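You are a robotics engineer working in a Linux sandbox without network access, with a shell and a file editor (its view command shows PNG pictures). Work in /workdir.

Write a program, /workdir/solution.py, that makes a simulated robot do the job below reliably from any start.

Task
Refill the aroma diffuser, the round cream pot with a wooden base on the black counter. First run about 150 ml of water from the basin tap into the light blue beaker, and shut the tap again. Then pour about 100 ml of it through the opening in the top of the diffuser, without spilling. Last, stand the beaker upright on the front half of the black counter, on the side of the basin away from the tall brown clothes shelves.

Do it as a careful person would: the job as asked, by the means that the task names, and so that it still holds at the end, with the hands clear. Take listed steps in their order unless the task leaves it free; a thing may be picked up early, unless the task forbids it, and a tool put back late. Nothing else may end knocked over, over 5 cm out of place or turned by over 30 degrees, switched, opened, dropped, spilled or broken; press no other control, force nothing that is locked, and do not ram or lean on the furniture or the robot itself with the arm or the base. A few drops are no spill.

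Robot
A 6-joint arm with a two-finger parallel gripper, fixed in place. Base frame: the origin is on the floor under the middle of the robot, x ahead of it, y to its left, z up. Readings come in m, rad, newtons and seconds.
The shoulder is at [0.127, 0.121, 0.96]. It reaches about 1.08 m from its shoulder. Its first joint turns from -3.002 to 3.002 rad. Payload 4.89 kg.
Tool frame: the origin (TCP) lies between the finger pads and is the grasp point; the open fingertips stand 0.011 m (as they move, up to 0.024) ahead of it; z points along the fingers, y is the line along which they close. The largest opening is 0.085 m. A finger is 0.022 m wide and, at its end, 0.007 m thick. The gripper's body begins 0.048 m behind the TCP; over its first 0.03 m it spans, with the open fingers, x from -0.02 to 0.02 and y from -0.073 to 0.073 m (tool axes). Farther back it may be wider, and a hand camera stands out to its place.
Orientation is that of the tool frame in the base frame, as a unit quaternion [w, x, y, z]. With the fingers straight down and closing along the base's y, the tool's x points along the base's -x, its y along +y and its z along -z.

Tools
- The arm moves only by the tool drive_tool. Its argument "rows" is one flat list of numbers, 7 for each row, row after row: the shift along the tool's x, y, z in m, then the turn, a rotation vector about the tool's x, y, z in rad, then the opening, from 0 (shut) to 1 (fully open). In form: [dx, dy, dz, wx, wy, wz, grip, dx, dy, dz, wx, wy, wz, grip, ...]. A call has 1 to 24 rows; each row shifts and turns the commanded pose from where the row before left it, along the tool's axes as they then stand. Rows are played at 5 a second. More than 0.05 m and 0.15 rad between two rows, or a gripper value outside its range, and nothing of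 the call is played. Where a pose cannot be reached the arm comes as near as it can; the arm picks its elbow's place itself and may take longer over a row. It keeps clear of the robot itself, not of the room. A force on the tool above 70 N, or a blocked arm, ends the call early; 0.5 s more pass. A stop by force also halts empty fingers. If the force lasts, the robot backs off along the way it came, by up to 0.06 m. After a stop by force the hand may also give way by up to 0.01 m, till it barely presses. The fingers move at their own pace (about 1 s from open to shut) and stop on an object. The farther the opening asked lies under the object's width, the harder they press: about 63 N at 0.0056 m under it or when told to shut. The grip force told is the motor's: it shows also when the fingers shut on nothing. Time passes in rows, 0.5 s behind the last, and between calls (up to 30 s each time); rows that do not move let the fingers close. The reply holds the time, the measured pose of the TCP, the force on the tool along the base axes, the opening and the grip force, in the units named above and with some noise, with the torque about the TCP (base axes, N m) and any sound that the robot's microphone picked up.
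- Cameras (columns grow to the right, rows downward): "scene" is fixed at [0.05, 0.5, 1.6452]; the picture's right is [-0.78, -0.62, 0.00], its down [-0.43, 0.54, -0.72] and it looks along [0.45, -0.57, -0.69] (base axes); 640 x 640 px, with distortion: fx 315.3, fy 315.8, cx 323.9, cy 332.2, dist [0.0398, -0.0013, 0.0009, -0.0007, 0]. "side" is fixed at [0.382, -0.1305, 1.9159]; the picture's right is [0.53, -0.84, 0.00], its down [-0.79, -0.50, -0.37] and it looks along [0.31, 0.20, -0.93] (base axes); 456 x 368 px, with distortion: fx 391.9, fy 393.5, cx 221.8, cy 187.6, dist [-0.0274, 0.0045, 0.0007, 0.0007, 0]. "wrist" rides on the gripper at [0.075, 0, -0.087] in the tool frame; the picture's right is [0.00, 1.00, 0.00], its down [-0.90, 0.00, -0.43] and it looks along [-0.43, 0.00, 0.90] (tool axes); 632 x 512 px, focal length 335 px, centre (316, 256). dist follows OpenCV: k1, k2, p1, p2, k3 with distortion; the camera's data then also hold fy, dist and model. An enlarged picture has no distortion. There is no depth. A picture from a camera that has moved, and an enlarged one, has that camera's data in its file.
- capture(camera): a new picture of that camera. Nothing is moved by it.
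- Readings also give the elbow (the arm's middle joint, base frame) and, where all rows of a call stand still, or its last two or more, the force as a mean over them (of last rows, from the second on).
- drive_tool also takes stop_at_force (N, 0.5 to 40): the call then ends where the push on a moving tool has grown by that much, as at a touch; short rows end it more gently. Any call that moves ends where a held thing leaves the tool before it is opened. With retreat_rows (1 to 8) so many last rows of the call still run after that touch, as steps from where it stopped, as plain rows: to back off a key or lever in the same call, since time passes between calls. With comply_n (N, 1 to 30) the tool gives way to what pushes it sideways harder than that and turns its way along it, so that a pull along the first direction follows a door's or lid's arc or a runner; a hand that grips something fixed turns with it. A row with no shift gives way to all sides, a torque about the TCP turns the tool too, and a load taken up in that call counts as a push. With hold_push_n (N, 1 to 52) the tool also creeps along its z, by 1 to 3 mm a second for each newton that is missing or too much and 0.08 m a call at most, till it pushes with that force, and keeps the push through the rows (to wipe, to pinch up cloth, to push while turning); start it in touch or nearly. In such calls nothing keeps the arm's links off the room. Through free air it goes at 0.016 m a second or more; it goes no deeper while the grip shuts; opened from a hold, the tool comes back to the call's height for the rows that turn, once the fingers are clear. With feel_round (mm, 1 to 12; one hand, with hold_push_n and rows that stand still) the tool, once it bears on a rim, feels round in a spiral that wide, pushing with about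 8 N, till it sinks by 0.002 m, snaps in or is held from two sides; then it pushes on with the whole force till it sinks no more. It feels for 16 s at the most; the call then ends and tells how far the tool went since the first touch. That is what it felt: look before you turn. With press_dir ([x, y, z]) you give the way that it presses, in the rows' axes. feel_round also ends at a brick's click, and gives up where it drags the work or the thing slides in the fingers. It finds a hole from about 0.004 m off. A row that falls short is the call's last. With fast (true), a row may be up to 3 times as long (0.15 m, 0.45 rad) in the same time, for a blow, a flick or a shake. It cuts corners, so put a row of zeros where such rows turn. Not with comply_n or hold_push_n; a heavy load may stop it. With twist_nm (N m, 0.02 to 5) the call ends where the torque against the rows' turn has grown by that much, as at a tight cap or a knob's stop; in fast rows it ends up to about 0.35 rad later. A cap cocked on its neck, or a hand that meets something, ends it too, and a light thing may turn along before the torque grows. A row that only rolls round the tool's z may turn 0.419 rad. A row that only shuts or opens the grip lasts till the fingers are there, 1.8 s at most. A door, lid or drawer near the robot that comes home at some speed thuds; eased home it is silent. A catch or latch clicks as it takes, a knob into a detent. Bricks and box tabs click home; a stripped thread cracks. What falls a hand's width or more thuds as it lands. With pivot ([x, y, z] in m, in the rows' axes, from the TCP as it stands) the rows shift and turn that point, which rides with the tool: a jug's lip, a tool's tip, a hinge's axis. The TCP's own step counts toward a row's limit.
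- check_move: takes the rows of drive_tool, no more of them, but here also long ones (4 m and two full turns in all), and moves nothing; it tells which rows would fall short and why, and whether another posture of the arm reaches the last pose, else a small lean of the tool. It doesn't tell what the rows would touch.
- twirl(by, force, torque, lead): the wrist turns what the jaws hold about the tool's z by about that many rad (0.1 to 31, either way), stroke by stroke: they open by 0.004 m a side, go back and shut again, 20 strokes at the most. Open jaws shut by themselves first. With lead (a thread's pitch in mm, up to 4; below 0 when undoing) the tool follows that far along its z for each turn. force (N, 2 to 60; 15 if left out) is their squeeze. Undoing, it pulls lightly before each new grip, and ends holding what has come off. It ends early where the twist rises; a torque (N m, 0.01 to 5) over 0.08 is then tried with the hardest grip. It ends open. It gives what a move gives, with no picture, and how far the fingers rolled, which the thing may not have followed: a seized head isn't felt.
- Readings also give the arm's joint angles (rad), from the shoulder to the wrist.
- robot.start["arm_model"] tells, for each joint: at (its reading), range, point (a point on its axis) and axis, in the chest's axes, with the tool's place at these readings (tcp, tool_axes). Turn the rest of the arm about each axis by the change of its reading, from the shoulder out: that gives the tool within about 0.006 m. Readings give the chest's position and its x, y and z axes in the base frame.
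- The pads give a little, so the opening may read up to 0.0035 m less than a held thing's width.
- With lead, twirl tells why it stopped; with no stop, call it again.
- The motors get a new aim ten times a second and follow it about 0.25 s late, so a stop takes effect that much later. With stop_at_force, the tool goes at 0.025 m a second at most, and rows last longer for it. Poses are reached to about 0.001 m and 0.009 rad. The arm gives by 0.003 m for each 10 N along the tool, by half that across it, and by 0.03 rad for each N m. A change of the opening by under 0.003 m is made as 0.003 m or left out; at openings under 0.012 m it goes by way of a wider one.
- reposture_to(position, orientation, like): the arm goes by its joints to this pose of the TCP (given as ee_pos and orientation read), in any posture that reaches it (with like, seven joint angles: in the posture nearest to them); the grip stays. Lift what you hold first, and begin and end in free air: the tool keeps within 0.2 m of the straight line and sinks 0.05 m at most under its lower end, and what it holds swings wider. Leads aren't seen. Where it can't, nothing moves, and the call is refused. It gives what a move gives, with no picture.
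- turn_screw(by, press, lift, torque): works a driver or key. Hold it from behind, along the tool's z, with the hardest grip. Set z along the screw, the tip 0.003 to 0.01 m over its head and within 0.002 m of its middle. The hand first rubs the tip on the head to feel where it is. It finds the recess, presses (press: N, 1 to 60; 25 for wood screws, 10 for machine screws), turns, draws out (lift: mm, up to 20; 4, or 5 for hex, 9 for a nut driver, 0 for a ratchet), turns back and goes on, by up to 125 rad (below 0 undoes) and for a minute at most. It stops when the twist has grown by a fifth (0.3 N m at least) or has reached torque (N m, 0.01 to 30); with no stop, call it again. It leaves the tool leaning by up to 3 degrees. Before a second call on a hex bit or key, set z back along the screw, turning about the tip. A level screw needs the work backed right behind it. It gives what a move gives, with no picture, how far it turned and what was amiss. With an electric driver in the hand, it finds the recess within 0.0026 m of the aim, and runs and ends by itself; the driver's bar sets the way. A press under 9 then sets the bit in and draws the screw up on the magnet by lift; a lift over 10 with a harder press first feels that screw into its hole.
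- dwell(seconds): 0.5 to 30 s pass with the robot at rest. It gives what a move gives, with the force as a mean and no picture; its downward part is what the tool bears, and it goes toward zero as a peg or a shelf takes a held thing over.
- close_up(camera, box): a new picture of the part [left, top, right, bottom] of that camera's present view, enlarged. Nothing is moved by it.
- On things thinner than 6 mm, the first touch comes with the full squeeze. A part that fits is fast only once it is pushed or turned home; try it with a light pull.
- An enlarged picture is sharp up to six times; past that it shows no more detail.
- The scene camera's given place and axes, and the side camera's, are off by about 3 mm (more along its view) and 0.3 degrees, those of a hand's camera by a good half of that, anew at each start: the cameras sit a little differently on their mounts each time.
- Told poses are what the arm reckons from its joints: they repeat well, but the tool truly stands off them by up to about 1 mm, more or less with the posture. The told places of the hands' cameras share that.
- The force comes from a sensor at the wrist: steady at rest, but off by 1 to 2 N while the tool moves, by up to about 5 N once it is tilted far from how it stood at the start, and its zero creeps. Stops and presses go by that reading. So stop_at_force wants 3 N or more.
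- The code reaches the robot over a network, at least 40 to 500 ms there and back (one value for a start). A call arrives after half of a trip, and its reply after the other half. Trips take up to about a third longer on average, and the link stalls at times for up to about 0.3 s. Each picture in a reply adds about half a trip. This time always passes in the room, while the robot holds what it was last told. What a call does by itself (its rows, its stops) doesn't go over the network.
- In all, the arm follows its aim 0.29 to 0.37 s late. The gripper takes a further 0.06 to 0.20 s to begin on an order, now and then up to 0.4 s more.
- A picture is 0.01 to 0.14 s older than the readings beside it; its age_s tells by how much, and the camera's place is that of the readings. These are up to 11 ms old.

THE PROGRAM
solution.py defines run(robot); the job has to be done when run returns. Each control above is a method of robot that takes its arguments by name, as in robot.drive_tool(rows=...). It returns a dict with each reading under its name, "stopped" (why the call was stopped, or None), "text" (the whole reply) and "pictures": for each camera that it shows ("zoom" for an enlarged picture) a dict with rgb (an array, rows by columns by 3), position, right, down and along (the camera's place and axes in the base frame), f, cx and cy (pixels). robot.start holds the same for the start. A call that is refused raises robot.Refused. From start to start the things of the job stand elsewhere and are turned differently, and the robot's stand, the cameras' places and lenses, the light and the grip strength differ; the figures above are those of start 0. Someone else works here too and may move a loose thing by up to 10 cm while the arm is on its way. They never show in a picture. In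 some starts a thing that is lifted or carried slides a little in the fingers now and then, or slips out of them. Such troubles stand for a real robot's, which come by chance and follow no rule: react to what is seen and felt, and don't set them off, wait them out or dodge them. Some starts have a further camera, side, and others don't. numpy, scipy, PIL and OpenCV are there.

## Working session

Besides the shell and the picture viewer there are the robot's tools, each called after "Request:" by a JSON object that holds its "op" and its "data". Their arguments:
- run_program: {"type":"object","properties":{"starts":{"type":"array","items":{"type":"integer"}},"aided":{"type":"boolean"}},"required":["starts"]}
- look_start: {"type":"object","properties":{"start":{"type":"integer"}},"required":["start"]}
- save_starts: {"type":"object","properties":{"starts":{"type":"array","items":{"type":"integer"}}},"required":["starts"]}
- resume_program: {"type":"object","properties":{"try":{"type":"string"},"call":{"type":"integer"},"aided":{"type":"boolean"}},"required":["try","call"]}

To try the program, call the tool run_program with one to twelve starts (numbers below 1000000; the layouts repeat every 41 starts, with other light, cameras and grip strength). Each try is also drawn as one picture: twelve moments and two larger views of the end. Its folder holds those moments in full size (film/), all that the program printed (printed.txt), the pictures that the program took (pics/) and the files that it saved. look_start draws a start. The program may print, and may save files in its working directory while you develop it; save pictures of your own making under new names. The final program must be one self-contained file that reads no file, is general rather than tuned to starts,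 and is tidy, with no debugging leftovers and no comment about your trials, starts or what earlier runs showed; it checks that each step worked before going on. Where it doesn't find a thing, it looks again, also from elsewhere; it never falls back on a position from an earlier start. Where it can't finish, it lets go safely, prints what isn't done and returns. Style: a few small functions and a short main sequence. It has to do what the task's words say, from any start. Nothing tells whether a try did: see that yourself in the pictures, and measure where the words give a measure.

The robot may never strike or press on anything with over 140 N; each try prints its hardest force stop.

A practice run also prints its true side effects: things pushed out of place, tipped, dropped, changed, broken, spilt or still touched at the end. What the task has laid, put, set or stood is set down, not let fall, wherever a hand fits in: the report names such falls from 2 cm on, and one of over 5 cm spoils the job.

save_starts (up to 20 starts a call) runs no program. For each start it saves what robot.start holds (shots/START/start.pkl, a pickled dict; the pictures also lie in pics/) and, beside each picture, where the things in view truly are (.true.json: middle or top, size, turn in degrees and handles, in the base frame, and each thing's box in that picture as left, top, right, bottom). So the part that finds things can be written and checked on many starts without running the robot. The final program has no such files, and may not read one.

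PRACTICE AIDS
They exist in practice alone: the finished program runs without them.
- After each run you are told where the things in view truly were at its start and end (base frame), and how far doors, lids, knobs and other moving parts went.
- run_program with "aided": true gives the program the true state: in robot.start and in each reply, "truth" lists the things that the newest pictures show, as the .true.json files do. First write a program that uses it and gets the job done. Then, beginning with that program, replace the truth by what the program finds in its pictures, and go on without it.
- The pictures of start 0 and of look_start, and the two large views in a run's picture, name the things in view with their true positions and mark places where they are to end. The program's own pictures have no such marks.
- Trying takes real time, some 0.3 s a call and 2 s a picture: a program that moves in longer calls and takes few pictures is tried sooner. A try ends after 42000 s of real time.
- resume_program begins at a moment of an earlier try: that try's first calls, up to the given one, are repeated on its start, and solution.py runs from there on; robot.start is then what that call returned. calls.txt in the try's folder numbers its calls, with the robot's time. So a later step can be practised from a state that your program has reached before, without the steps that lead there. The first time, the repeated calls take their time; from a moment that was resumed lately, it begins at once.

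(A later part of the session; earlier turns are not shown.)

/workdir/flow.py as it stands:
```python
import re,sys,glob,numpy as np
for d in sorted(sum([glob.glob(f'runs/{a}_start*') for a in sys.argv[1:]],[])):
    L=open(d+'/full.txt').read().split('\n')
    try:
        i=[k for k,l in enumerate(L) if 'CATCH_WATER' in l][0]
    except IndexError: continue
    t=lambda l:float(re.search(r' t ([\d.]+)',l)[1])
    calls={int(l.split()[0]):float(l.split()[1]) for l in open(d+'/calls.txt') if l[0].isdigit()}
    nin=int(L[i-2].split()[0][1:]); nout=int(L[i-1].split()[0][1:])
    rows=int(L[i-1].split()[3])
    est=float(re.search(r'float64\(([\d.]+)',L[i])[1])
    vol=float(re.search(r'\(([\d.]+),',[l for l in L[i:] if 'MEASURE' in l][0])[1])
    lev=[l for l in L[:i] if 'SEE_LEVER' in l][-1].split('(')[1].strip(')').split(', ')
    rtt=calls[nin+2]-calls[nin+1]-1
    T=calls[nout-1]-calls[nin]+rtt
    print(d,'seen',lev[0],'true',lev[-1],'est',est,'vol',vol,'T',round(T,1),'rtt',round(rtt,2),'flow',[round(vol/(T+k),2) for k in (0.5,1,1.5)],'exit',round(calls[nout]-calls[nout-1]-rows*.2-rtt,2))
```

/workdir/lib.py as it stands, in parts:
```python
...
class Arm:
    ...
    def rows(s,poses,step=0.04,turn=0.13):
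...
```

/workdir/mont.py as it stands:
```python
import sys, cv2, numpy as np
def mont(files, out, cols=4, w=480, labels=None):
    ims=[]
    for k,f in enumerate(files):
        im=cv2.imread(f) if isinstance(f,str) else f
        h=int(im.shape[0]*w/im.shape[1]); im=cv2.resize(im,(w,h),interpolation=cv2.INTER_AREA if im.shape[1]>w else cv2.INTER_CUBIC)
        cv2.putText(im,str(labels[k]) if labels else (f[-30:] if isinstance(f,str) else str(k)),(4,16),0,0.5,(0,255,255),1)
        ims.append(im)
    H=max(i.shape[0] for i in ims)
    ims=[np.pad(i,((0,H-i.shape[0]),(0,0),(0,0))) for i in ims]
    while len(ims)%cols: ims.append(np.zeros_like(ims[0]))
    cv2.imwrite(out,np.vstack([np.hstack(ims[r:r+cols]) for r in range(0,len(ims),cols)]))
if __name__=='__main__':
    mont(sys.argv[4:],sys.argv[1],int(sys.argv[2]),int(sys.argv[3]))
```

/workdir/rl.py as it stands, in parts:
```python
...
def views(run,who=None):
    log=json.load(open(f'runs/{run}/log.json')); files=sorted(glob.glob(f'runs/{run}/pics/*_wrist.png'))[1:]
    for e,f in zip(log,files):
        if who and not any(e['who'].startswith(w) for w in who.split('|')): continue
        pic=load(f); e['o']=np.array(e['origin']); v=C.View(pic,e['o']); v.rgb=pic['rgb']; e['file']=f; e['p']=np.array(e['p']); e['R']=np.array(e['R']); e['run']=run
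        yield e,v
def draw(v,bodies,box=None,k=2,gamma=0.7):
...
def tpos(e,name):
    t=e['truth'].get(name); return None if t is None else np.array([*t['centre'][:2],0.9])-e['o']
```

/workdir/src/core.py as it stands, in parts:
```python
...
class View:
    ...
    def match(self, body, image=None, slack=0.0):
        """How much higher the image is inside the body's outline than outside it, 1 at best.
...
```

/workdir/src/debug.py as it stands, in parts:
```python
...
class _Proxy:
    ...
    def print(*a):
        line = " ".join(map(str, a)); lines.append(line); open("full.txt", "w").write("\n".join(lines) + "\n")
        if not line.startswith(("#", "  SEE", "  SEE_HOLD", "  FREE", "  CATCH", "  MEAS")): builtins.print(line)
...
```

Request:
{"op": "run_program", "data": {"starts": [6,14,15,16,17,18,19,21,22,23,24,25], "aided": true}}

```text
start 6: the program ran to its end; ended at 191 s after 111 calls; force stops 0; side effects: none; picture: runs/016_start6/film.png
truly, at the start (base frame, m): water beaker middle [0.566, 0.293, 0.955], turned 19.0 degrees; aroma diffuser middle [0.728, 0.187, 0.96], turned -2.0 degrees; black basin top top [0.61, 0.26, 0.9], turned -90.0 degrees; tissue packet middle [0.803, -0.113, 1.397], turned -89.0 degrees
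truly, at the end (base frame, m): water beaker middle [0.555, 0.19, 0.955], turned 26.0 degrees; aroma diffuser middle [0.728, 0.187, 0.96], turned -2.0 degrees; black basin top top [0.61, 0.26, 0.9], turned -90.0 degrees; aftershave bottle middle [0.83, 0.126, 1.454], turned -110.0 degrees; travel shampoo bottle middle [0.85, 0.163, 1.431], turned -90.0 degrees; hair wax pot middle [0.87, 0.31, 1.408], turned -90.0 degrees; toothpaste tube middle [0.87, 0.2, 1.462], turned -80.0 degrees; pot lid middle [0.87, 0.31, 1.428], turned -90.0 degrees; micellar water bottle middle [0.84, 0.046, 1.514], turned -115.0 degrees; plaster box middle [0.818, -0.026, 1.457], turned -112.0 degrees; tissue packet middle [0.803, -0.113, 1.397], turned -89.0 degrees; aroma diffuser mist button middle [0.698, 0.127, 0.924], slid to -0.0 (shut 0.0, open 0.003); aroma diffuser cord middle [0.735, 0.315, 0.921]; mouthwash bottle middle [0.905, 0.105, 1.05], turned -115.0 degrees
truly, parts that move: basin tap lever turns from 0 (shut) to 26 (open) degrees: -0 at the start, -0 to 4.9 on the way, 0 at the end; aroma diffuser mist button slides from 0 (shut) to 3 (open) mm: -0 at the start, -0 to -0 on the way, -0 at the end; bin flap turns from 0 (shut) to 80 (open) degrees: 74 at the start, 74 to 74 on the way, 74 at the end; second pink conditioner bottle cap turns from 0 (shut) to 150 (open) degrees: -0 at the start, -0 to -0 on the way, -0 at the end
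pour_water: the beaker has slid too far in the fingers
  TIP #97 (49, array([-60. ,  15. ,  77.3]), 34.2)
Done: drew 149 ml, poured 99 ml and stood the beaker on the counter.

start 14: the program ran to its end; ended at 157 s after 94 calls; force stops 0; side effects: none; picture: runs/016_start14/film.png
truly, at the start (base frame, m): water beaker middle [0.594, 0.291, 0.955], turned 95.0 degrees; aroma diffuser middle [0.757, 0.153, 0.96], turned 74.0 degrees; black basin top top [0.66, 0.21, 0.9], turned -90.0 degrees
truly, at the end (base frame, m): water beaker middle [0.583, 0.182, 0.955], turned 77.0 degrees; aroma diffuser middle [0.757, 0.153, 0.96], turned 74.0 degrees; black basin top top [0.66, 0.21, 0.9], turned -90.0 degrees; aftershave bottle middle [0.88, 0.076, 1.454], turned -110.0 degrees; travel shampoo bottle middle [0.9, 0.113, 1.431], turned -90.0 degrees; hair wax pot middle [0.92, 0.26, 1.408], turned -90.0 degrees; toothpaste tube middle [0.92, 0.15, 1.462], turned -80.0 degrees; pot lid middle [0.92, 0.26, 1.428], turned -90.0 degrees; micellar water bottle middle [0.89, -0.004, 1.514], turned -115.0 degrees; plaster box middle [0.868, -0.076, 1.457], turned -112.0 degrees; shower hose middle [0.748, 0.526, 1.217]; tissue packet middle [0.853, -0.163, 1.397], turned -89.0 degrees; aroma diffuser cord middle [0.751, 0.228, 0.914]; shower lever middle [0.83, 0.556, 1.354], turned to -0.0 degrees (shut 0.0, open 28.0); mouthwash bottle middle [0.955, 0.055, 1.05], turned -115.0 degrees
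truly, parts that move: basin tap lever turns from 0 (shut) to 26 (open) degrees: -0 at the start, -0 to 5 on the way, 0 at the end; aroma diffuser mist button slides from 0 (shut) to 3 (open) mm: -0 at the start, -0 to -0 on the way, -0 at the end; shower lever turns from 0 (shut) to 28 (open) degrees: -0 at the start, -0 to -0 on the way, -0 at the end; bin flap turns from 0 (shut) to 80 (open) degrees: 74 at the start, 74 to 74 on the way, 74 at the end; second pink conditioner bottle cap turns from 0 (shut) to 150 (open) degrees: -0 at the start, -0 to -0 on the way, -0 at the end
  TIP #80 (45, array([ 60., -15.,  78.]), 30.3)
Done: drew 145 ml, poured 99 ml and stood the beaker on the counter.

start 15: the program ran to its end; ended at 167 s after 90 calls; force stops 0; side effects: none; picture: runs/016_start15/film.png
truly, at the start (base frame, m): water beaker middle [0.525, 0.33, 0.955], turned 29.0 degrees; aroma diffuser middle [0.617, 0.196, 0.96], turned -11.0 degrees; black basin top top [0.61, 0.21, 0.9], turned -90.0 degrees; tissue packet middle [0.803, -0.163, 1.397], turned -89.0 degrees; toothbrush middle [0.805, -0.318, 1.395], turned -86.0 degrees; plaster box middle [0.818, -0.076, 1.457], turned -112.0 degrees; crumpled trousers middle [0.222, -0.538, 1.09], turned 180.0 degrees
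truly, at the end (base frame, m): water beaker middle [0.493, 0.139, 0.955], turned -26.0 degrees; aroma diffuser middle [0.617, 0.196, 0.96], turned -11.0 degrees; black basin top top [0.61, 0.21, 0.9], turned -90.0 degrees; aftershave bottle middle [0.83, 0.076, 1.454], turned -110.0 degrees; travel shampoo bottle middle [0.85, 0.113, 1.431], turned -90.0 degrees; hair wax pot middle [0.87, 0.26, 1.408], turned -90.0 degrees; toothpaste tube middle [0.87, 0.15, 1.462], turned -80.0 degrees; pot lid middle [0.87, 0.26, 1.428], turned -90.0 degrees; micellar water bottle middle [0.84, -0.004, 1.514], turned -115.0 degrees; plaster box middle [0.818, -0.076, 1.457], turned -112.0 degrees; aroma diffuser mist button middle [0.578, 0.141, 0.924], slid to -0.0 (shut 0.0, open 0.003); tissue packet middle [0.803, -0.163, 1.397], turned -89.0 degrees; aroma diffuser cord middle [0.712, 0.294, 0.913]; mouthwash bottle middle [0.905, 0.055, 1.05], turned -115.0 degrees
truly, parts that move: basin tap lever turns from 0 (shut) to 26 (open) degrees: -0 at the start, -0 to 5.2 on the way, 0 at the end; aroma diffuser mist button slides from 0 (shut) to 3 (open) mm: -0 at the start, -0 to -0 on the way, -0 at the end; bin flap turns from 0 (shut) to 80 (open) degrees: 74 at the start, 74 to 74 on the way, 74 at the end; second pink conditioner bottle cap turns from 0 (shut) to 150 (open) degrees: -0 at the start, -0 to -0 on the way, -0 at the end
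  TIP #76 (55, array([ 0. ,  0. , 76.2]), 36.3)
Done: drew 155 ml, poured 93 ml and stood the beaker on the counter.

start 16: the program ran to its end; ended at 149 s after 90 calls; force stops 0; side effects: none; picture: runs/016_start16/film.png
truly, at the start (base frame, m): water beaker middle [0.527, 0.046, 0.955], turned 139.0 degrees; aroma diffuser middle [0.748, 0.21, 0.96], turned -117.0 degrees; black basin top top [0.61, 0.16, 0.9], turned -90.0 degrees
truly, at the end (base frame, m): water beaker middle [0.574, 0.131, 0.955], turned 138.0 degrees; aroma diffuser middle [0.748, 0.21, 0.96], turned -117.0 degrees; black basin top top [0.61, 0.16, 0.9], turned -90.0 degrees; aftershave bottle middle [0.83, 0.026, 1.454], turned -110.0 degrees; travel shampoo bottle middle [0.85, 0.063, 1.431], turned -90.0 degrees; hair wax pot middle [0.87, 0.21, 1.408], turned -90.0 degrees; toothpaste tube middle [0.87, 0.1, 1.462], turned -80.0 degrees; pot lid middle [0.87, 0.21, 1.428], turned -90.0 degrees; micellar water bottle middle [0.84, -0.054, 1.514], turned -115.0 degrees; plaster box middle [0.818, -0.126, 1.457], turned -112.0 degrees; shower hose middle [0.698, 0.476, 1.217]; tissue packet middle [0.803, -0.213, 1.397], turned -89.0 degrees; aroma diffuser mist button middle [0.706, 0.263, 0.924], slid to -0.0 (shut 0.0, open 0.003); aroma diffuser cord middle [0.836, 0.171, 0.955]; shower lever middle [0.78, 0.506, 1.354], turned to -0.0 degrees (shut 0.0, open 28.0); mouthwash bottle middle [0.905, 0.005, 1.05], turned -115.0 degrees
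truly, parts that move: basin tap lever turns from 0 (shut) to 26 (open) degrees: -0 at the start, -0 to 5.1 on the way, -0 at the end; shower lever turns from 0 (shut) to 28 (open) degrees: -0 at the start, -0 to -0 on the way, -0 at the end; aroma diffuser mist button slides from 0 (shut) to 3 (open) mm: -0 at the start, -0 to -0 on the way, -0 at the end; bin flap turns from 0 (shut) to 80 (open) degrees: 74 at the start, 74 to 74 on the way, 74 at the end
  TIP #76 (54, array([-30. ,  30. ,  76.5]), 36.1)
Done: drew 154 ml, poured 94 ml and stood the beaker on the counter.

start 17: the program ran to its end; ended at 155 s after 96 calls; force stops 0; side effects: none; picture: runs/016_start17/film.png
truly, at the start (base frame, m): water beaker middle [0.583, 0.309, 0.955], turned 161.0 degrees; aroma diffuser middle [0.593, 0.094, 0.96], turned 12.0 degrees; black basin top top [0.61, 0.21, 0.9], turned -90.0 degrees; aroma diffuser mist button middle [0.578, 0.028, 0.924], slid to -0.0 (shut 0.0, open 0.003); aftershave bottle middle [0.83, 0.076, 1.454], turned -110.0 degrees; travel shampoo bottle middle [0.85, 0.113, 1.431], turned -90.0 degrees; plaster box middle [0.818, -0.076, 1.457], turned -112.0 degrees; aroma diffuser cord middle [0.69, 0.218, 0.912]; tissue packet middle [0.803, -0.163, 1.397], turned -89.0 degrees; micellar water bottle middle [0.84, -0.004, 1.514], turned -115.0 degrees; toothpaste tube middle [0.87, 0.15, 1.462], turned -80.0 degrees
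truly, at the end (base frame, m): water beaker middle [0.492, 0.184, 0.955], turned 131.0 degrees; aroma diffuser middle [0.593, 0.094, 0.96], turned 12.0 degrees; black basin top top [0.61, 0.21, 0.9], turned -90.0 degrees; aftershave bottle middle [0.83, 0.076, 1.454], turned -110.0 degrees; travel shampoo bottle middle [0.85, 0.113, 1.431], turned -90.0 degrees; hair wax pot middle [0.87, 0.26, 1.408], turned -90.0 degrees; toothpaste tube middle [0.87, 0.15, 1.462], turned -80.0 degrees; pot lid middle [0.87, 0.26, 1.428], turned -90.0 degrees; micellar water bottle middle [0.84, -0.004, 1.514], turned -115.0 degrees; plaster box middle [0.818, -0.076, 1.457], turned -112.0 degrees; shower hose middle [0.698, 0.526, 1.217]; tissue packet middle [0.803, -0.163, 1.397], turned -89.0 degrees; aroma diffuser cord middle [0.69, 0.218, 0.912]; shower lever middle [0.78, 0.556, 1.354], turned to -0.0 degrees (shut 0.0, open 28.0); mouthwash bottle middle [0.905, 0.055, 1.05], turned -115.0 degrees
truly, parts that move: aroma diffuser mist button slides from 0 (shut) to 3 (open) mm: -0 at the start, -0 to -0 on the way, -0 at the end; basin tap lever turns from 0 (shut) to 26 (open) degrees: -0 at the start, -0 to 4.7 on the way, 0 at the end; shower lever turns from 0 (shut) to 28 (open) degrees: -0 at the start, -0 to -0 on the way, -0 at the end; bin flap turns from 0 (shut) to 80 (open) degrees: 74 at the start, 74 to 74 on the way, 74 at the end; second pink conditioner bottle cap turns from 0 (shut) to 150 (open) degrees: -0 at the start, -0 to -0 on the way, -0 at the end
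  TIP #82 (42, array([ 0. ,  0. , 78.6]), 35.0)
Done: drew 142 ml, poured 94 ml and stood the beaker on the counter.

start 18: the program ran to its end; ended at 172 s after 104 calls; force stops 0; side effects: none; picture: runs/016_start18/film.png
truly, at the start (base frame, m): water beaker middle [0.569, 0.07, 0.955], turned 115.0 degrees; aroma diffuser middle [0.63, 0.299, 0.96], turned 156.0 degrees; black basin top top [0.66, 0.21, 0.9], turned -90.0 degrees
truly, at the end (base frame, m): water beaker middle [0.624, 0.122, 0.955], turned 116.0 degrees; aroma diffuser middle [0.63, 0.299, 0.96], turned 156.0 degrees; black basin top top [0.66, 0.21, 0.9], turned -90.0 degrees; travel shampoo bottle middle [0.9, 0.113, 1.431], turned -90.0 degrees; aftershave bottle middle [0.88, 0.076, 1.454], turned -110.0 degrees; hair wax pot middle [0.92, 0.26, 1.408], turned -90.0 degrees; toothpaste tube middle [0.92, 0.15, 1.462], turned -80.0 degrees; pot lid middle [0.92, 0.26, 1.428], turned -90.0 degrees; micellar water bottle middle [0.89, -0.004, 1.514], turned -115.0 degrees; plaster box middle [0.868, -0.076, 1.457], turned -112.0 degrees; shower hose middle [0.748, 0.526, 1.217]; tissue packet middle [0.853, -0.163, 1.397], turned -89.0 degrees; aroma diffuser cord middle [0.747, 0.217, 0.913]; shower lever middle [0.83, 0.556, 1.354], turned to -0.0 degrees (shut 0.0, open 28.0); mouthwash bottle middle [0.955, 0.055, 1.05], turned -115.0 degrees
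truly, parts that move: basin tap lever turns from 0 (shut) to 26 (open) degrees: -0 at the start, -0 to 5.1 on the way, 0 at the end; shower lever turns from 0 (shut) to 28 (open) degrees: -0 at the start, -0 to -0 on the way, -0 at the end; bin flap turns from 0 (shut) to 80 (open) degrees: 74 at the start, 74 to 74 on the way, 74 at the end; second pink conditioner bottle cap turns from 0 (shut) to 150 (open) degrees: -0 at the start, -0 to -0 on the way, -0 at the end
  TIP #90 (52, array([ 0. , 15. , 76.8]), 35.7)
Done: drew 152 ml, poured 97 ml and stood the beaker on the counter.

start 19: the program ran to its end; ended at 149 s after 91 calls; force stops 0; side effects: none; picture: runs/016_start19/film.png
truly, at the start (base frame, m): water beaker middle [0.584, 0.221, 0.955], turned -5.0 degrees; aroma diffuser middle [0.722, 0.212, 0.96], turned 110.0 degrees; black basin top top [0.61, 0.16, 0.9], turned -90.0 degrees
truly, at the end (base frame, m): water beaker middle [0.573, 0.088, 0.955], turned -3.0 degrees; aroma diffuser middle [0.722, 0.212, 0.96], turned 110.0 degrees; black basin top top [0.61, 0.16, 0.9], turned -90.0 degrees; aftershave bottle middle [0.83, 0.026, 1.454], turned -110.0 degrees; travel shampoo bottle middle [0.85, 0.063, 1.431], turned -90.0 degrees; toothpaste tube middle [0.87, 0.1, 1.462], turned -80.0 degrees; hair wax pot middle [0.87, 0.21, 1.408], turned -90.0 degrees; pot lid middle [0.87, 0.21, 1.428], turned -90.0 degrees; micellar water bottle middle [0.84, -0.054, 1.514], turned -115.0 degrees; plaster box middle [0.818, -0.126, 1.457], turned -112.0 degrees; tissue packet middle [0.803, -0.213, 1.397], turned -89.0 degrees; aroma diffuser cord middle [0.74, 0.14, 0.912]; mouthwash bottle middle [0.905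, 0.005, 1.05], turned -115.0 degrees
truly, parts that move: basin tap lever turns from 0 (shut) to 26 (open) degrees: -0 at the start, -0 to 5.1 on the way, 0 at the end; bin flap turns from 0 (shut) to 80 (open) degrees: 74 at the start, 74 to 74 on the way, 74 at the end; second pink conditioner bottle cap turns from 0 (shut) to 150 (open) degrees: -0 at the start, -0 to -0 on the way, -0 at the end
  TIP #77 (51, array([-30.,  30.,  77.]), 35.1)
Done: drew 151 ml, poured 99 ml and stood the beaker on the counter.

start 21: the program ran to its end; ended at 163 s after 95 calls; force stops 0; side effects: none; picture: runs/016_start21/film.png
truly, at the start (base frame, m): water beaker middle [0.431, 0.146, 0.955], turned 134.0 degrees; aroma diffuser middle [0.704, 0.173, 0.96], turned 2.0 degrees; black basin top top [0.56, 0.21, 0.9], turned -90.0 degrees; aftershave bottle middle [0.78, 0.076, 1.454], turned -110.0 degrees; travel shampoo bottle middle [0.8, 0.113, 1.431], turned -90.0 degrees; plaster box middle [0.768, -0.076, 1.457], turned -112.0 degrees; micellar water bottle middle [0.79, -0.004, 1.514], turned -115.0 degrees; toothpaste tube middle [0.82, 0.15, 1.462], turned -80.0 degrees; tissue packet middle [0.753, -0.163, 1.397], turned -89.0 degrees
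truly, at the end (base frame, m): water beaker middle [0.466, 0.16, 0.955], turned 119.0 degrees; aroma diffuser middle [0.704, 0.173, 0.96], turned 2.0 degrees; black basin top top [0.56, 0.21, 0.9], turned -90.0 degrees; aftershave bottle middle [0.78, 0.076, 1.454], turned -110.0 degrees; travel shampoo bottle middle [0.8, 0.113, 1.431], turned -90.0 degrees; toothpaste tube middle [0.82, 0.15, 1.462], turned -80.0 degrees; micellar water bottle middle [0.79, -0.004, 1.514], turned -115.0 degrees; plaster box middle [0.768, -0.076, 1.457], turned -112.0 degrees; shower hose middle [0.648, 0.526, 1.217]; tissue packet middle [0.753, -0.163, 1.397], turned -89.0 degrees; aroma diffuser mist button middle [0.679, 0.111, 0.924], slid to -0.0 (shut 0.0, open 0.003); aroma diffuser cord middle [0.696, 0.283, 0.924]; shower lever middle [0.73, 0.556, 1.354], turned to -0.0 degrees (shut 0.0, open 28.0); mouthwash bottle middle [0.855, 0.055, 1.05], turned -115.0 degrees
truly, parts that move: basin tap lever turns from 0 (shut) to 26 (open) degrees: -0 at the start, -0 to 5.1 on the way, 0 at the end; aroma diffuser mist button slides from 0 (shut) to 3 (open) mm: -0 at the start, -0 to -0 on the way, -0 at the end; shower lever turns from 0 (shut) to 28 (open) degrees: -0 at the start, -0 to -0 on the way, -0 at the end; bin flap turns from 0 (shut) to 80 (open) degrees: 74 at the start, 74 to 74 on the way, 74 at the end; second pink conditioner bottle cap turns from 0 (shut) to 150 (open) degrees: -0 at the start, -0 to -0 on the way, -0 at the end
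  TIP #81 (52, array([ 75. , -15. ,  76.8]), 34.1)
Done: drew 152 ml, poured 100 ml and stood the beaker on the counter.

start 22: the program ran to its end; ended at 155 s after 95 calls; force stops 0; side effects: none; picture: runs/016_start22/film.png
truly, at the start (base frame, m): water beaker middle [0.466, 0.211, 0.955], turned -113.0 degrees; aroma diffuser middle [0.674, 0.151, 0.96], turned 165.0 degrees; black basin top top [0.56, 0.16, 0.9], turned -90.0 degrees; tissue packet middle [0.753, -0.213, 1.397], turned -89.0 degrees; toothbrush middle [0.755, -0.368, 1.395], turned -86.0 degrees; plaster box middle [0.768, -0.126, 1.457], turned -112.0 degrees; tooth mug middle [0.815, -0.228, 1.44], turned -90.0 degrees
truly, at the end (base frame, m): water beaker middle [0.524, 0.087, 0.955], turned -106.0 degrees; aroma diffuser middle [0.674, 0.151, 0.96], turned 165.0 degrees; black basin top top [0.56, 0.16, 0.9], turned -90.0 degrees; aftershave bottle middle [0.78, 0.026, 1.454], turned -110.0 degrees; travel shampoo bottle middle [0.8, 0.063, 1.431], turned -90.0 degrees; toothpaste tube middle [0.82, 0.1, 1.462], turned -80.0 degrees; hair wax pot middle [0.82, 0.21, 1.408], turned -90.0 degrees; micellar water bottle middle [0.79, -0.054, 1.514], turned -115.0 degrees; plaster box middle [0.768, -0.126, 1.457], turned -112.0 degrees; tissue packet middle [0.753, -0.213, 1.397], turned -89.0 degrees; mouthwash bottle middle [0.855, 0.005, 1.05], turned -115.0 degrees
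truly, parts that move: basin tap lever turns from 0 (shut) to 26 (open) degrees: -0 at the start, -0 to 4.8 on the way, 0 at the end; bin flap turns from 0 (shut) to 80 (open) degrees: 74 at the start, 74 to 74 on the way, 74 at the end; second pink conditioner bottle cap turns from 0 (shut) to 150 (open) degrees: -0 at the start, -0 to -0 on the way, -0 at the end
  TIP #81 (42, array([ 60. , -15. ,  78.6]), 34.7)
Done: drew 142 ml, poured 100 ml and stood the beaker on the counter.

start 23: the program ran to its end; ended at 146 s after 90 calls; force stops 0; side effects: none; picture: runs/016_start23/film.png
truly, at the start (base frame, m): water beaker middle [0.483, 0.09, 0.955], turned 90.0 degrees; aroma diffuser middle [0.694, 0.281, 0.96], turned -21.0 degrees; black basin top top [0.61, 0.21, 0.9], turned -90.0 degrees; tissue packet middle [0.803, -0.163, 1.397], turned -89.0 degrees; plaster box middle [0.818, -0.076, 1.457], turned -112.0 degrees; aftershave bottle middle [0.83, 0.076, 1.454], turned -110.0 degrees; travel shampoo bottle middle [0.85, 0.113, 1.431], turned -90.0 degrees; micellar water bottle middle [0.84, -0.004, 1.514], turned -115.0 degrees; aroma diffuser mist button middle [0.646, 0.234, 0.924], slid to -0.0 (shut 0.0, open 0.003)
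truly, at the end (base frame, m): water beaker middle [0.639, 0.142, 0.955], turned 103.0 degrees; aroma diffuser middle [0.694, 0.281, 0.96], turned -21.0 degrees; black basin top top [0.61, 0.21, 0.9], turned -90.0 degrees; aftershave bottle middle [0.83, 0.076, 1.454], turned -110.0 degrees; travel shampoo bottle middle [0.85, 0.113, 1.431], turned -90.0 degrees; hair wax pot middle [0.87, 0.26, 1.408], turned -90.0 degrees; toothpaste tube middle [0.87, 0.15, 1.462], turned -80.0 degrees; pot lid middle [0.87, 0.26, 1.428], turned -90.0 degrees; micellar water bottle middle [0.84, -0.004, 1.514], turned -115.0 degrees; plaster box middle [0.818, -0.076, 1.457], turned -112.0 degrees; shower hose middle [0.698, 0.526, 1.217]; aroma diffuser mist button middle [0.646, 0.234, 0.924], slid to -0.0 (shut 0.0, open 0.003); tissue packet middle [0.803, -0.163, 1.397], turned -89.0 degrees; shower lever middle [0.78, 0.556, 1.354], turned to -0.0 degrees (shut 0.0, open 28.0); mouthwash bottle middle [0.905, 0.055, 1.05], turned -115.0 degrees
truly, parts that move: aroma diffuser mist button slides from 0 (shut) to 3 (open) mm: -0 at the start, -0 to -0 on the way, -0 at the end; basin tap lever turns from 0 (shut) to 26 (open) degrees: -0 at the start, -0 to 5.2 on the way, -0 at the end; shower lever turns from 0 (shut) to 28 (open) degrees: -0 at the start, -0 to -0 on the way, -0 at the end; bin flap turns from 0 (shut) to 80 (open) degrees: 74 at the start, 74 to 74 on the way, 74 at the end; second pink conditioner bottle cap turns from 0 (shut) to 150 (open) degrees: -0 at the start, -0 to -0 on the way, -0 at the end
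  TIP #76 (52, array([-30. ,  30. ,  76.8]), 38.8)
Done: drew 152 ml, poured 98 ml and stood the beaker on the counter.

start 24: the program ran to its end; ended at 180 s after 104 calls; force stops 0; side effects: none; picture: runs/016_start24/film.png
truly, at the start (base frame, m): water beaker middle [0.571, 0.214, 0.955], turned -166.0 degrees; aroma diffuser middle [0.71, 0.209, 0.96], turned -105.0 degrees; black basin top top [0.66, 0.21, 0.9], turned -90.0 degrees
truly, at the end (base frame, m): water beaker middle [0.584, 0.2, 0.955], turned -178.0 degrees; aroma diffuser middle [0.71, 0.209, 0.96], turned -105.0 degrees; black basin top top [0.66, 0.21, 0.9], turned -90.0 degrees; aftershave bottle middle [0.88, 0.076, 1.454], turned -110.0 degrees; travel shampoo bottle middle [0.9, 0.113, 1.431], turned -90.0 degrees; toothpaste tube middle [0.92, 0.15, 1.462], turned -80.0 degrees; micellar water bottle middle [0.89, -0.004, 1.514], turned -115.0 degrees; plaster box middle [0.868, -0.076, 1.457], turned -112.0 degrees; aroma diffuser cord middle [0.818, 0.224, 0.97]; shower hose middle [0.748, 0.526, 1.217]; aroma diffuser mist button middle [0.658, 0.252, 0.924], slid to -0.0 (shut 0.0, open 0.003); tissue packet middle [0.853, -0.163, 1.397], turned -89.0 degrees; shower lever middle [0.83, 0.556, 1.354], turned to -0.0 degrees (shut 0.0, open 28.0); mouthwash bottle middle [0.955, 0.055, 1.05], turned -115.0 degrees
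truly, parts that move: basin tap lever turns from 0 (shut) to 26 (open) degrees: -0 at the start, -0 to 4.9 on the way, 0 at the end; aroma diffuser mist button slides from 0 (shut) to 3 (open) mm: -0 at the start, -0 to -0 on the way, -0 at the end; shower lever turns from 0 (shut) to 28 (open) degrees: -0 at the start, -0 to -0 on the way, -0 at the end; bin flap turns from 0 (shut) to 80 (open) degrees: 74 at the start, 74 to 74 on the way, 74 at the end; second pink conditioner bottle cap turns from 0 (shut) to 150 (open) degrees: -0 at the start, -0 to -0 on the way, -0 at the end
  TIP #90 (49, array([60. ,  0. , 77.3]), 35.2)
Done: drew 149 ml, poured 101 ml and stood the beaker on the counter.

start 25: the program ran to its end; ended at 178 s after 89 calls; force stops 0; side effects: none; picture: runs/016_start25/film.png
truly, at the start (base frame, m): water beaker middle [0.564, 0.264, 0.955], turned -69.0 degrees; aroma diffuser middle [0.74, 0.107, 0.96], turned -178.0 degrees; black basin top top [0.61, 0.16, 0.9], turned -90.0 degrees
truly, at the end (base frame, m): water beaker middle [0.594, 0.111, 0.955], turned -108.0 degrees; aroma diffuser middle [0.74, 0.107, 0.96], turned -178.0 degrees; black basin top top [0.61, 0.16, 0.9], turned -90.0 degrees; aftershave bottle middle [0.83, 0.026, 1.454], turned -110.0 degrees; travel shampoo bottle middle [0.85, 0.063, 1.431], turned -90.0 degrees; toothpaste tube middle [0.87, 0.1, 1.462], turned -80.0 degrees; micellar water bottle middle [0.84, -0.054, 1.514], turned -115.0 degrees; plaster box middle [0.818, -0.126, 1.457], turned -112.0 degrees; tissue packet middle [0.803, -0.213, 1.397], turned -89.0 degrees; mouthwash bottle middle [0.905, 0.005, 1.05], turned -115.0 degrees
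truly, parts that move: basin tap lever turns from 0 (shut) to 26 (open) degrees: -0 at the start, -0 to 5.1 on the way, 0 at the end; bin flap turns from 0 (shut) to 80 (open) degrees: 74 at the start, 74 to 74 on the way, 74 at the end; second pink conditioner bottle cap turns from 0 (shut) to 150 (open) degrees: -0 at the start, -0 to -0 on the way, -0 at the end; aroma diffuser mist button slides from 0 (shut) to 3 (open) mm: -0 at the start, -0 to -0 on the way, -0 at the end
  TIP #75 (55, array([ 75. , -15. ,  76.2]), 35.2)
Done: drew 155 ml, poured 96 ml and stood the beaker on the counter.
```

```bash
cd /workdir; for s in 18 24; do echo == $s; grep -E "SEE #|SEE_LEVER|swing_lever" runs/016_start$s/full.txt | sed -E 's/ rows [0-9]+ p/ p/; s/stopped in.*/STOP/' | cut -c1-130; done
```

```text
== 18
  SEE #2 find_basin basin top [ 0.7804 -0.2237] z 0.8 q 0.92 err [ 2.4 -0.4]
  SEE #4 find_basin basin top [0.0003 0.0005] z -0.8 q 0.89 err [2.7 0.1]
  SEE #6 survey beaker [-0.2092  0.2941] z 0.6 q 0.91 err [2.5 0.8]
  SEE #6 survey diffuser [-0.1477  0.523 ] z 0.2 q 0.79 err [3.  0.7]
  SEE_LEVER #9 (0.0, [-1.0, 1.5], 0.67, -0.0)
#10 move<swing_lever<set_tap p [0.0825 0.0109 1.0277] F [0.1, 1.6, 0.7] w 0.0432 0.0 t 18.3  
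#11 grip<swing_lever<set_tap p [0.0824 0.0111 1.0276] F [0.4, 2.7, 1.4] w 0.0137 58.2 t 20.1  
#12 move<swing_lever<set_tap p [0.086  0.011  1.0355] F [0.7, 5.3, -1.7] w 0.0137 57.7 t 21.8  
#13 move<swing_lever<set_tap p [0.0862 0.011  1.0358] F [1.1, 3.3, -1.8] w 0.0137 57.5 t 22.8  
#14 grip<swing_lever<set_tap p [0.0862 0.0106 1.0366] F [-0.1, 1.3, -0.2] w 0.0428 0.1 t 24.1  
#15 move<swing_lever<set_tap p [0.0439 0.012  1.0831] F [0.5, 1.7, 0.6] w 0.0428 0.0 t 25.7  
  SEE_LEVER #16 (5.25, [-1.0, 6.8], 0.54, 5.1)
  SEE #19 pick_up beaker [-0.2106  0.2928] z 0.3 q 0.88 err [ 1.2 -0.5]
  SEE #21 pick_up beaker [-0.2098  0.3046] z 0.9 q 0.43 err [-54.1  11.4]
  SEE #25 survey beaker [-0.1532  0.2947] z 0.4 q 0.87 err [2.5 1.4]
  SEE #25 survey diffuser [-0.1474  0.5229] z 0.2 q 0.79 err [3.3 0.7]
  SEE #27 pick_up beaker [-0.1542  0.2931] z 0.5 q 0.86 err [ 1.5 -0.1]
  SEE #29 pick_up beaker [-0.1541  0.2932] z -0.6 q 0.80 err [ 1.6 -0.1]
  SEE #55 put_down beaker [-0.1763  0.3849] z 0.8 q 0.88 err [ 0.4 -0.3]
  SEE_LEVER #58 (5.25, [-1.0, 6.8], 0.56, 5.1)
#59 move<swing_lever<set_tap p [0.0874 0.0101 1.0355] F [0.1, 1.5, 0.2] w 0.0424 0.0 t 99.2  
#60 grip<swing_lever<set_tap p [0.087  0.011  1.0353] F [0.4, 4.5, 0.3] w 0.0137 57.9 t 101.0  
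#61 move<swing_lever<set_tap p [0.0832 0.0113 1.027 ] F [2.9, 4.4, 3.3] w 0.0137 57.4 t 102.7  
#62 move<swing_lever<set_tap p [0.0831 0.0113 1.0267] F [4.5, 5.3, 7.5] w 0.0137 57.5 t 103.6  
#63 grip<swing_lever<set_tap p [0.0831 0.0114 1.0267] F [0.2, 1.6, 0.9] w 0.0428 0.1 t 105.4  
#64 move<swing_lever<set_tap p [0.0409 0.0108 1.0807] F [0.5, 2.2, -0.1] w 0.0428 0.0 t 107.0  
  SEE_LEVER #65 (0.0, [-1.0, 1.5], 0.65, 0.0)
  SEE #68 survey beaker [-0.1748  0.3856] z 0.5 q 0.83 err [1.9 0.4]
  SEE #68 survey diffuser [-0.1475  0.523 ] z 0.2 q 0.79 err [3.2 0.8]
  SEE #70 measure_water beaker [-0.176   0.3848] z 0.6 q 0.93 err [ 0.7 -0.5]
  SEE #72 pick_up beaker [-0.1761  0.3846] z -0.1 q 0.78 err [ 0.6 -0.7]
  SEE #74 pick_up beaker [-0.1762  0.3845] z -0.3 q 0.69 err [ 0.5 -0.7]
  SEE #79 sight_diffuser diffuser None z 0.2 q 0.25 err None
  SEE #81 sight_diffuser diffuser [-0.1518  0.5199] z 2.3 q 0.78 err [-1.1 -2.3]
  SEE #83 sight_diffuser diffuser [-0.1507  0.5213] z 1.5 q 0.45 err [-0. -1.]
  SEE #98 put_down beaker [-0.1542  0.3453] z -0.8 q 0.76 err [2.5 0.1]
  SEE #100 survey beaker [-0.1541  0.3459] z 0.7 q 0.86 err [2.7 0.7]
  SEE #100 survey diffuser [-0.1475  0.5232] z 0.2 q 0.78 err [3.2 0.9]
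  SEE #102 measure_water beaker [-0.1554  0.345 ] z 0.6 q 0.93 err [ 1.3 -0.2]
  SEE #104 survey beaker [-0.1542  0.3458] z 0.5 q 0.87 err [2.5 0.5]
  SEE #104 survey diffuser [-0.1477  0.5226] z 0.4 q 0.79 err [3.  0.3]
== 24
  SEE #2 find_basin basin top [ 0.7812 -0.2248] z 0.3 q 0.94 err [ 3.2 -1.5]
  SEE #4 find_basin basin top [-0.0007 -0.0005] z -0.8 q 0.91 err [ 2.5 -2.1]
  SEE #6 survey beaker [-0.2055  0.4375] z -0.3 q 0.88 err [ 4.1 -1.9]
  SEE #6 survey diffuser [-0.0644  0.4354] z -0.7 q 0.84 err [6.1 1.1]
  SEE_LEVER #9 (0.0, [3.0, 2.2], 0.67, -0.0)
#10 move<swing_lever<set_tap p [0.0826 0.0106 1.0273] F [1.2, -0.7, 0.5] w 0.0428 0.0 t 18.4  
#11 grip<swing_lever<set_tap p [0.0823 0.0125 1.0274] F [-0.2, 3.1, 0.1] w 0.0137 47.1 t 20.2  
#12 move<swing_lever<set_tap p [0.0856 0.0127 1.0355] F [-1.6, 4.5, 0.7] w 0.0137 47.3 t 21.8  
#13 move<swing_lever<set_tap p [0.0857 0.0127 1.0357] F [-1.7, 4.1, 0.7] w 0.0137 46.5 t 23.0  
#14 grip<swing_lever<set_tap p [0.0856 0.0128 1.0356] F [0.8, -1.0, -0.4] w 0.0428 0.0 t 24.8  
#15 move<swing_lever<set_tap p [0.0441 0.0103 1.0849] F [0.5, -0.8, -0.1] w 0.0428 0.2 t 26.4  
  SEE_LEVER #16 (5.0, [2.0, 7.2], 0.48, 4.9)
  SEE #19 pick_up beaker [-0.2073  0.4398] z 0.9 q 0.87 err [2.2 0.5]
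  SEE #21 pick_up beaker [-0.2172  0.3811] z 1.8 q 0.79 err [1.4 1.8]
  SEE #25 survey beaker [-0.2153  0.3797] z 0.5 q 0.89 err [ 3.2 -0.6]
  SEE #25 survey diffuser [-0.0648  0.4353] z -0.3 q 0.87 err [5.7 0.9]
  SEE #27 pick_up beaker [-0.2172  0.3802] z 2.0 q 0.90 err [ 1.3 -0.2]
  SEE #29 pick_up beaker [-0.2172  0.3807] z 1.6 q 0.91 err [1.3 0.3]
  SEE #55 put_down beaker [-0.1539  0.3455] z 2.0 q 0.89 err [1.6 0.1]
  SEE_LEVER #58 (5.25, [3.0, 7.5], 0.49, 4.9)
#59 move<swing_lever<set_tap p [0.0866 0.0105 1.0353] F [0.5, -0.5, 0.5] w 0.0424 0.0 t 103.0  
#60 grip<swing_lever<set_tap p [0.0866 0.0125 1.0353] F [0.0, 5.4, 0.1] w 0.0137 46.7 t 104.8  
#61 move<swing_lever<set_tap p [0.0826 0.0126 1.0271] F [2.4, 3.5, 3.8] w 0.0137 46.6 t 106.5  
#62 move<swing_lever<set_tap p [0.0825 0.0126 1.0267] F [3.3, 4.3, 6.9] w 0.0137 46.5 t 107.5  
#63 grip<swing_lever<set_tap p [0.0825 0.0127 1.0268] F [0.9, -0.6, 0.8] w 0.0428 0.0 t 109.5  
#64 move<swing_lever<set_tap p [0.042  0.0091 1.0801] F [1.5, -0.6, -0.9] w 0.0428 0.2 t 111.2  
  SEE_LEVER #65 (0.0, [3.0, 2.2], 0.68, 0.0)
  SEE #68 survey beaker [-0.1514  0.3454] z 0.5 q 0.89 err [ 4.1 -0. ]
  SEE #68 survey diffuser [-0.0647  0.4355] z -0.3 q 0.86 err [5.8 1.2]
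  SEE #70 measure_water beaker [-0.1524  0.3458] z 1.4 q 0.94 err [3.1 0.4]
  SEE #72 pick_up beaker [-0.154   0.3455] z 1.2 q 0.75 err [1.5 0.1]
  SEE #74 pick_up beaker [-0.155   0.3458] z 1.9 q 0.73 err [0.6 0.4]
  SEE #79 sight_diffuser diffuser None z -1.0 q 0.26 err None
  SEE #81 sight_diffuser diffuser [-0.0714  0.4328] z 2.6 q 0.72 err [-0.8 -1.5]
  SEE #83 sight_diffuser diffuser None z 2.0 q 0.32 err None
  SEE #98 put_down beaker [-0.1954  0.4258] z 1.9 q 0.78 err [1.1 0.4]
  SEE #100 survey beaker [-0.1921  0.4243] z -0.2 q 0.87 err [ 4.4 -1.1]
  SEE #100 survey diffuser [-0.0645  0.4361] z -0.6 q 0.84 err [6.  1.8]
  SEE #102 measure_water beaker [-0.1933  0.4264] z 1.3 q 0.95 err [3.2 1. ]
  SEE #104 survey beaker [-0.192  0.424] z -0.3 q 0.87 err [ 4.5 -1.3]
  SEE #104 survey diffuser [-0.0643  0.4357] z -0.7 q 0.84 err [6.3 1.4]
```

```bash
cd /workdir && cat > margins.py <<'E'
import re,sys,glob,collections,numpy as np
Q=collections.defaultdict(list); big=[]
for d in sorted(sum([glob.glob(f'runs/{a}_start*') for a in sys.argv[1:]],[])):
    r=d[5:]
    for l in open(d+'/full.txt'):
        m=re.match(r'  SEE #(\d+) (\w+) (\w+( top)?) (None|\[.*?\]) z \S+ q (\S+) err (.*)',l)
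        if m:
            Q[m[2]+' '+m[3]].append((float(m[6]),r,m[1],m[5]=='None'))
            if m[7]!='None' and m[2]!='find_basin' and max(abs(float(x)) for x in m[7].strip('[] \n').split())>5: big.append((r,l.strip()))
        m=re.match(r"  SEE_HOLD #(\d+) \('pitch (\S+) foot \[(.*?)\] q (\S+) tilt (\S+)', (.*)\)",l)
        if m:
            Q['hold'].append((float(m[4]),r,m[1],False)); f=[float(x) for x in m[3].split()]
            e=re.search(r'\[(.*?)\]',m[6]); e=max(abs(float(x)) for x in e[1].split(',')) if e else 0
            if e>5.5 or abs(f[2]+86)>9 or min(abs(float(m[2])-p) for p in (35,45,55))>4: big.append((r,l.strip()))
        m=re.match(r"  SEE_LEVER #(\d+) \((\S+), \[.*\], (\S+), ",l)
        if m: Q['lever'].append((float(m[3]),r,m[1],False))
        m=re.match(r"  MEASURE_WATER #(\d+) \((\S+), \[\S+, (\S+)\]",l)
        if m: Q['water'].append((float(m[3]),r,m[1],False))
        m=re.match(r'#\d+ (\S+) rows.* F \[(.*?)\]',l)
        if m and 'lever' not in m[1] and np.linalg.norm([float(x) for x in m[2].split(',')])>6.5: big.append((r,l.strip()[:140]))
        if 'sound' in l or 'heard' in l: big.append((r,l.strip()[-140:]))
for k,v in Q.items(): print(k,len(v),'med',np.median([x[0] for x in v]).round(2),[(a,b.replace('start',''),c,'MISS' if d else '') for a,b,c,d in sorted(v)[:3]])
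for b in big: print(*b)
E
python3 margins.py 016; python3 flow.py 016 2>&1 | cut -c1-130
```

```text
find_basin basin top 24 med 0.9 [(0.84, '016_17', '4', ''), (0.84, '016_23', '4', ''), (0.85, '016_14', '4', '')]
survey beaker 50 med 0.86 [(0.74, '016_16', '58', ''), (0.74, '016_16', '86', ''), (0.76, '016_16', '90', '')]
survey diffuser 50 med 0.84 [(0.7, '016_16', '58', ''), (0.7, '016_16', '86', ''), (0.7, '016_16', '90', '')]
lever 48 med 0.58 [(0.35, '016_17', '15', ''), (0.38, '016_22', '50', ''), (0.39, '016_17', '51', '')]
pick_up beaker 54 med 0.85 [(0.43, '016_18', '21', ''), (0.48, '016_23', '64', ''), (0.62, '016_16', '64', '')]
hold 148 med 0.81 [(0.6, '016_16', '67', ''), (0.61, '016_23', '79', ''), (0.62, '016_19', '68', '')]
put_down beaker 25 med 0.84 [(0.69, '016_16', '84', ''), (0.71, '016_6', '75', ''), (0.74, '016_19', '85', '')]
measure_water beaker 24 med 0.94 [(0.86, '016_16', '88', ''), (0.88, '016_16', '60', ''), (0.9, '016_19', '89', '')]
water 37 med 0.89 [(0.8403, '016_16', '60', ''), (0.8403, '016_16', '60', ''), (0.8482, '016_15', '60', '')]
sight_diffuser diffuser 26 med 0.42 [(0.18, '016_17', '71', 'MISS'), (0.18, '016_6', '86', 'MISS'), (0.19, '016_6', '90', 'MISS')]
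016_start14 SEE_HOLD #73 ('pitch 30.3 foot [  4.5   0.  -82.2] q 0.85 tilt 2.7', (array([-0.8,  1.6, -1.6]), 3))
016_start14 SEE_HOLD #75 ('pitch 30.1 foot [  4.6   0.  -81.7] q 0.90 tilt 42.1', (array([-0.6,  0.1, -1.9]), 42))
016_start14 SEE_HOLD #77 ('pitch 30.5 foot [  4.7   0.  -81.8] q 0.89 tilt 41.7', (array([-1.1,  1.1, -1.9]), 42))
016_start14 SEE_HOLD #79 ('pitch 30.3 foot [  4.4   0.  -82.2] q 0.84 tilt 0.2', (array([-0.5,  0.8, -1.9]), 1))
016_start14 SEE_HOLD #83 ('pitch 29.7 foot [  4.3   0.  -82.1] q 0.76 tilt 0.8', (array([-0.3,  0.2, -2.1]), 0))
016_start18 SEE #21 pick_up beaker [-0.2098  0.3046] z 0.9 q 0.43 err [-54.1  11.4]
016_start19 #67 move<pick_up<pour_water rows 8 p [-0.1537  0.4244  1.1356] F [-1.5, 0.5, -7.2] w 0.0698 47.9 t 112.5
016_start19 #69 move<travel<aim rows 5 p [-0.0318  0.5037  1.1341] F [-2.2, 0.1, -6.8] w 0.0698 48.2 t 115.2
016_start19 #75 move<tip<pour_water rows 6 p [-0.033   0.5036  1.1154] F [-2.4, 1.1, -6.1] w 0.0698 46.3 t 127.2
016_start19 #77 move<tip<pour_water rows 1 p [-0.033   0.5036  1.1349] F [-1.6, 1.1, -6.8] w 0.0698 46.6 t 128.8
016_start19 #78 move<travel<put_down rows 7 p [-0.1556  0.3648  1.1373] F [-2.1, 0.9, -6.2] w 0.0698 46.4 t 131.2
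016_start22 #69 move<travel<aim rows 6 p [-0.0168  0.403   1.1364] F [-3.5, -1.7, -6.2] w 0.0691 56.5 t 113.8
016_start22 #71 move<travel<refind_diffuser rows 8 p [-0.203   0.303   1.1694] F [-2.4, -1.8, -6.6] w 0.0691 56.2 t 117.0
016_start22 #73 move<travel<aim rows 8 p [-0.0169  0.4021  1.1359] F [-2.8, -1.4, -6.4] w 0.0691 56.1 t 120.7
016_start22 #79 move<tip<pour_water rows 6 p [-0.0161  0.4013  1.1152] F [-2.8, -1.8, -5.8] w 0.0691 54.0 t 132.9
016_start22 #81 move<tip<pour_water rows 1 p [-0.0156  0.4012  1.135 ] F [-2.7, -2.2, -5.8] w 0.0691 54.2 t 134.4
016_start23 SEE #64 pick_up beaker [-0.1502  0.4267] z 0.9 q 0.48 err [5.1 2.4]
016_start23 #66 move<pick_up<pour_water rows 8 p [-0.1536  0.4256  1.1364] F [3.7, -5.0, -4.2] w 0.0687 60.0 t 109.3
016_start23 #68 move<travel<aim rows 5 p [-0.0596  0.5189  1.1339] F [2.6, -4.6, -4.2] w 0.0683 57.1 t 111.9
016_start23 SEE_HOLD #71 ('pitch 39.4 foot [  0.9   0.  -79.7] q 0.90 tilt 40.6', (array([ 0.9,  0.6, -1.2]), 41))
016_start23 SEE_HOLD #73 ('pitch 39.2 foot [  1.1   0.  -79.9] q 0.90 tilt 42.4', (array([ 1. ,  0.3, -1.3]), 42))
016_start23 SEE_HOLD #79 ('pitch 39.8 foot [ -5.1   0.  -72.1] q 0.61 tilt 1.0', (array([-6.2, -0.1,  5.1]), 3))
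016_start24 SEE #6 survey diffuser [-0.0644  0.4354] z -0.7 q 0.84 err [6.1 1.1]
016_start24 SEE #25 survey diffuser [-0.0648  0.4353] z -0.3 q 0.87 err [5.7 0.9]
016_start24 SEE #68 survey diffuser [-0.0647  0.4355] z -0.3 q 0.86 err [5.8 1.2]
016_start24 SEE #100 survey diffuser [-0.0645  0.4361] z -0.6 q 0.84 err [6.  1.8]
016_start24 SEE #104 survey diffuser [-0.0643  0.4357] z -0.7 q 0.84 err [6.3 1.4]
016_start6 SEE_HOLD #38 ('pitch 50.5 foot [  1.8   0.  -82.5] q 0.75 tilt 4.0', (array([-1.9, -0.1,  0.8]), 3))
016_start6 SEE_HOLD #67 ('pitch 27.9 foot [ -1.7   0.  -99.2] q 0.80 tilt 7.0', (array([-3.1,  0. ,  0.1]), 8))
016_start6 SEE_HOLD #70 ('pitch 26.6 foot [ -1.3   0.  -98.6] q 0.80 tilt 1.2', (array([-2.5,  0.4, -0.8]), 1))
016_start6 SEE_HOLD #100 ('pitch 35.4 foot [ -2.3   0.  -75.7] q 0.81 tilt 1.0', (array([-3.5,  0.3,  0.5]), 1))
Traceback (most recent call last):
  File "/workdir/flow.py", line 9, in <module>
    nin=int(L[i-2].split()[0][1:]); nout=int(L[i-1].split()[0][1:])
                                         ~~~^^^^^^^^^^^^^^^^^^^^^^^
ValueError: invalid literal for int() with base 10: 'EE_HOLD'
```

```bash
cd /workdir && for s in 18 24; do sed -n '/^#1[78] move<travel<pick_up/,/^#24/p' runs/016_start$s/full.txt | cut -c1-150; done; cat > t7.py <<'E'
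from rl import *
ims=[]
for run,ns in [('016_start18',(19,21)),('016_start24',(19,21)),('016_start23',(62,64))]:
    for e,v in views(run):
        if e['n'] in ns:
            t=e['truth'].get('water beaker'); print(run,e['n'],t['centre'],t['yaw'],t['tilt'],(np.array(t['centre'])-e['o']-e['p']).round(3))
            ims.append(draw(v,[C.BEAKER+tpos(e,'water beaker')],None,1))
cv2.imwrite('/tmp/a.png',np.vstack([np.hstack(ims[::2]),np.hstack(ims[1::2])]))
E
python3 t7.py
```

```text
#18 move<travel<pick_up rows 14 p [-0.2605  0.2955  1.0893] F [0.1, 1.5, 0.1] w 0.0852 0.0 t 31.3  
  SEE #19 pick_up beaker [-0.2106  0.2928] z 0.3 q 0.88 err [ 1.2 -0.5]
#20 move<pick_up<draw_water rows 7 p [-0.2104  0.2923  0.9859] F [-0.1, 1.5, 0.9] w 0.0852 0.0 t 33.9  
  SEE #21 pick_up beaker [-0.2098  0.3046] z 0.9 q 0.43 err [-54.1  11.4]
#22 grip<pick_up<draw_water rows 1 p [-0.2104  0.2924  0.986 ] F [-0.1, 1.7, 0.9] w 0.0852 0.0 t 35.1  
#23 move<pick_up<draw_water rows 6 p [-0.2613  0.293   1.0898] F [-0.1, 1.6, 0.5] w 0.0852 0.1 t 37.2  
#24 move<travel<survey rows 9 p [-0.1498  0.3901  1.3101] F [0.0, -0.2, 0.2] w 0.0852 0.0 t 39.9  
#18 move<travel<pick_up rows 18 p [-0.255   0.4384  1.0911] F [0.9, -1.2, 0.0] w 0.0853 0.0 t 33.1  
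  SEE #19 pick_up beaker [-0.2073  0.4398] z 0.9 q 0.87 err [2.2 0.5]
#20 move<pick_up<draw_water rows 7 p [-0.2077  0.4401  0.9863] F [1.1, -1.1, 0.8] w 0.0853 0.3 t 35.9  
  SEE #21 pick_up beaker [-0.2172  0.3811] z 1.8 q 0.79 err [1.4 1.8]
#22 grip<pick_up<draw_water rows 1 p [-0.2078  0.4401  0.9859] F [0.6, -0.7, 1.0] w 0.0853 0.2 t 37.4  
#23 move<pick_up<draw_water rows 6 p [-0.259   0.4396  1.0896] F [0.9, -0.9, 0.1] w 0.0853 0.0 t 39.4  
#24 move<travel<survey rows 9 p [-0.1507  0.3907  1.3106] F [-0.2, -0.5, -0.6] w 0.0853 0.1 t 42.0  
016_start18 19 [0.569, 0.07, 0.955] 115.0 0 [ 0.049 -0.002 -0.134]
016_start18 21 [0.625, 0.07, 0.955] 116.0 0 [ 0.055  0.001 -0.031]
016_start24 19 [0.571, 0.214, 0.955] -166.0 0 [ 0.045  0.001 -0.136]
016_start24 21 [0.562, 0.154, 0.955] -166.0 0 [-0.011 -0.061 -0.031]
016_start23 62 [0.574, 0.201, 0.955] 102.0 0 [ 0.074 -0.002 -0.113]
016_start23 64 [0.574, 0.201, 0.955] 102.0 0 [-0.001 -0.001 -0.03 ]
```

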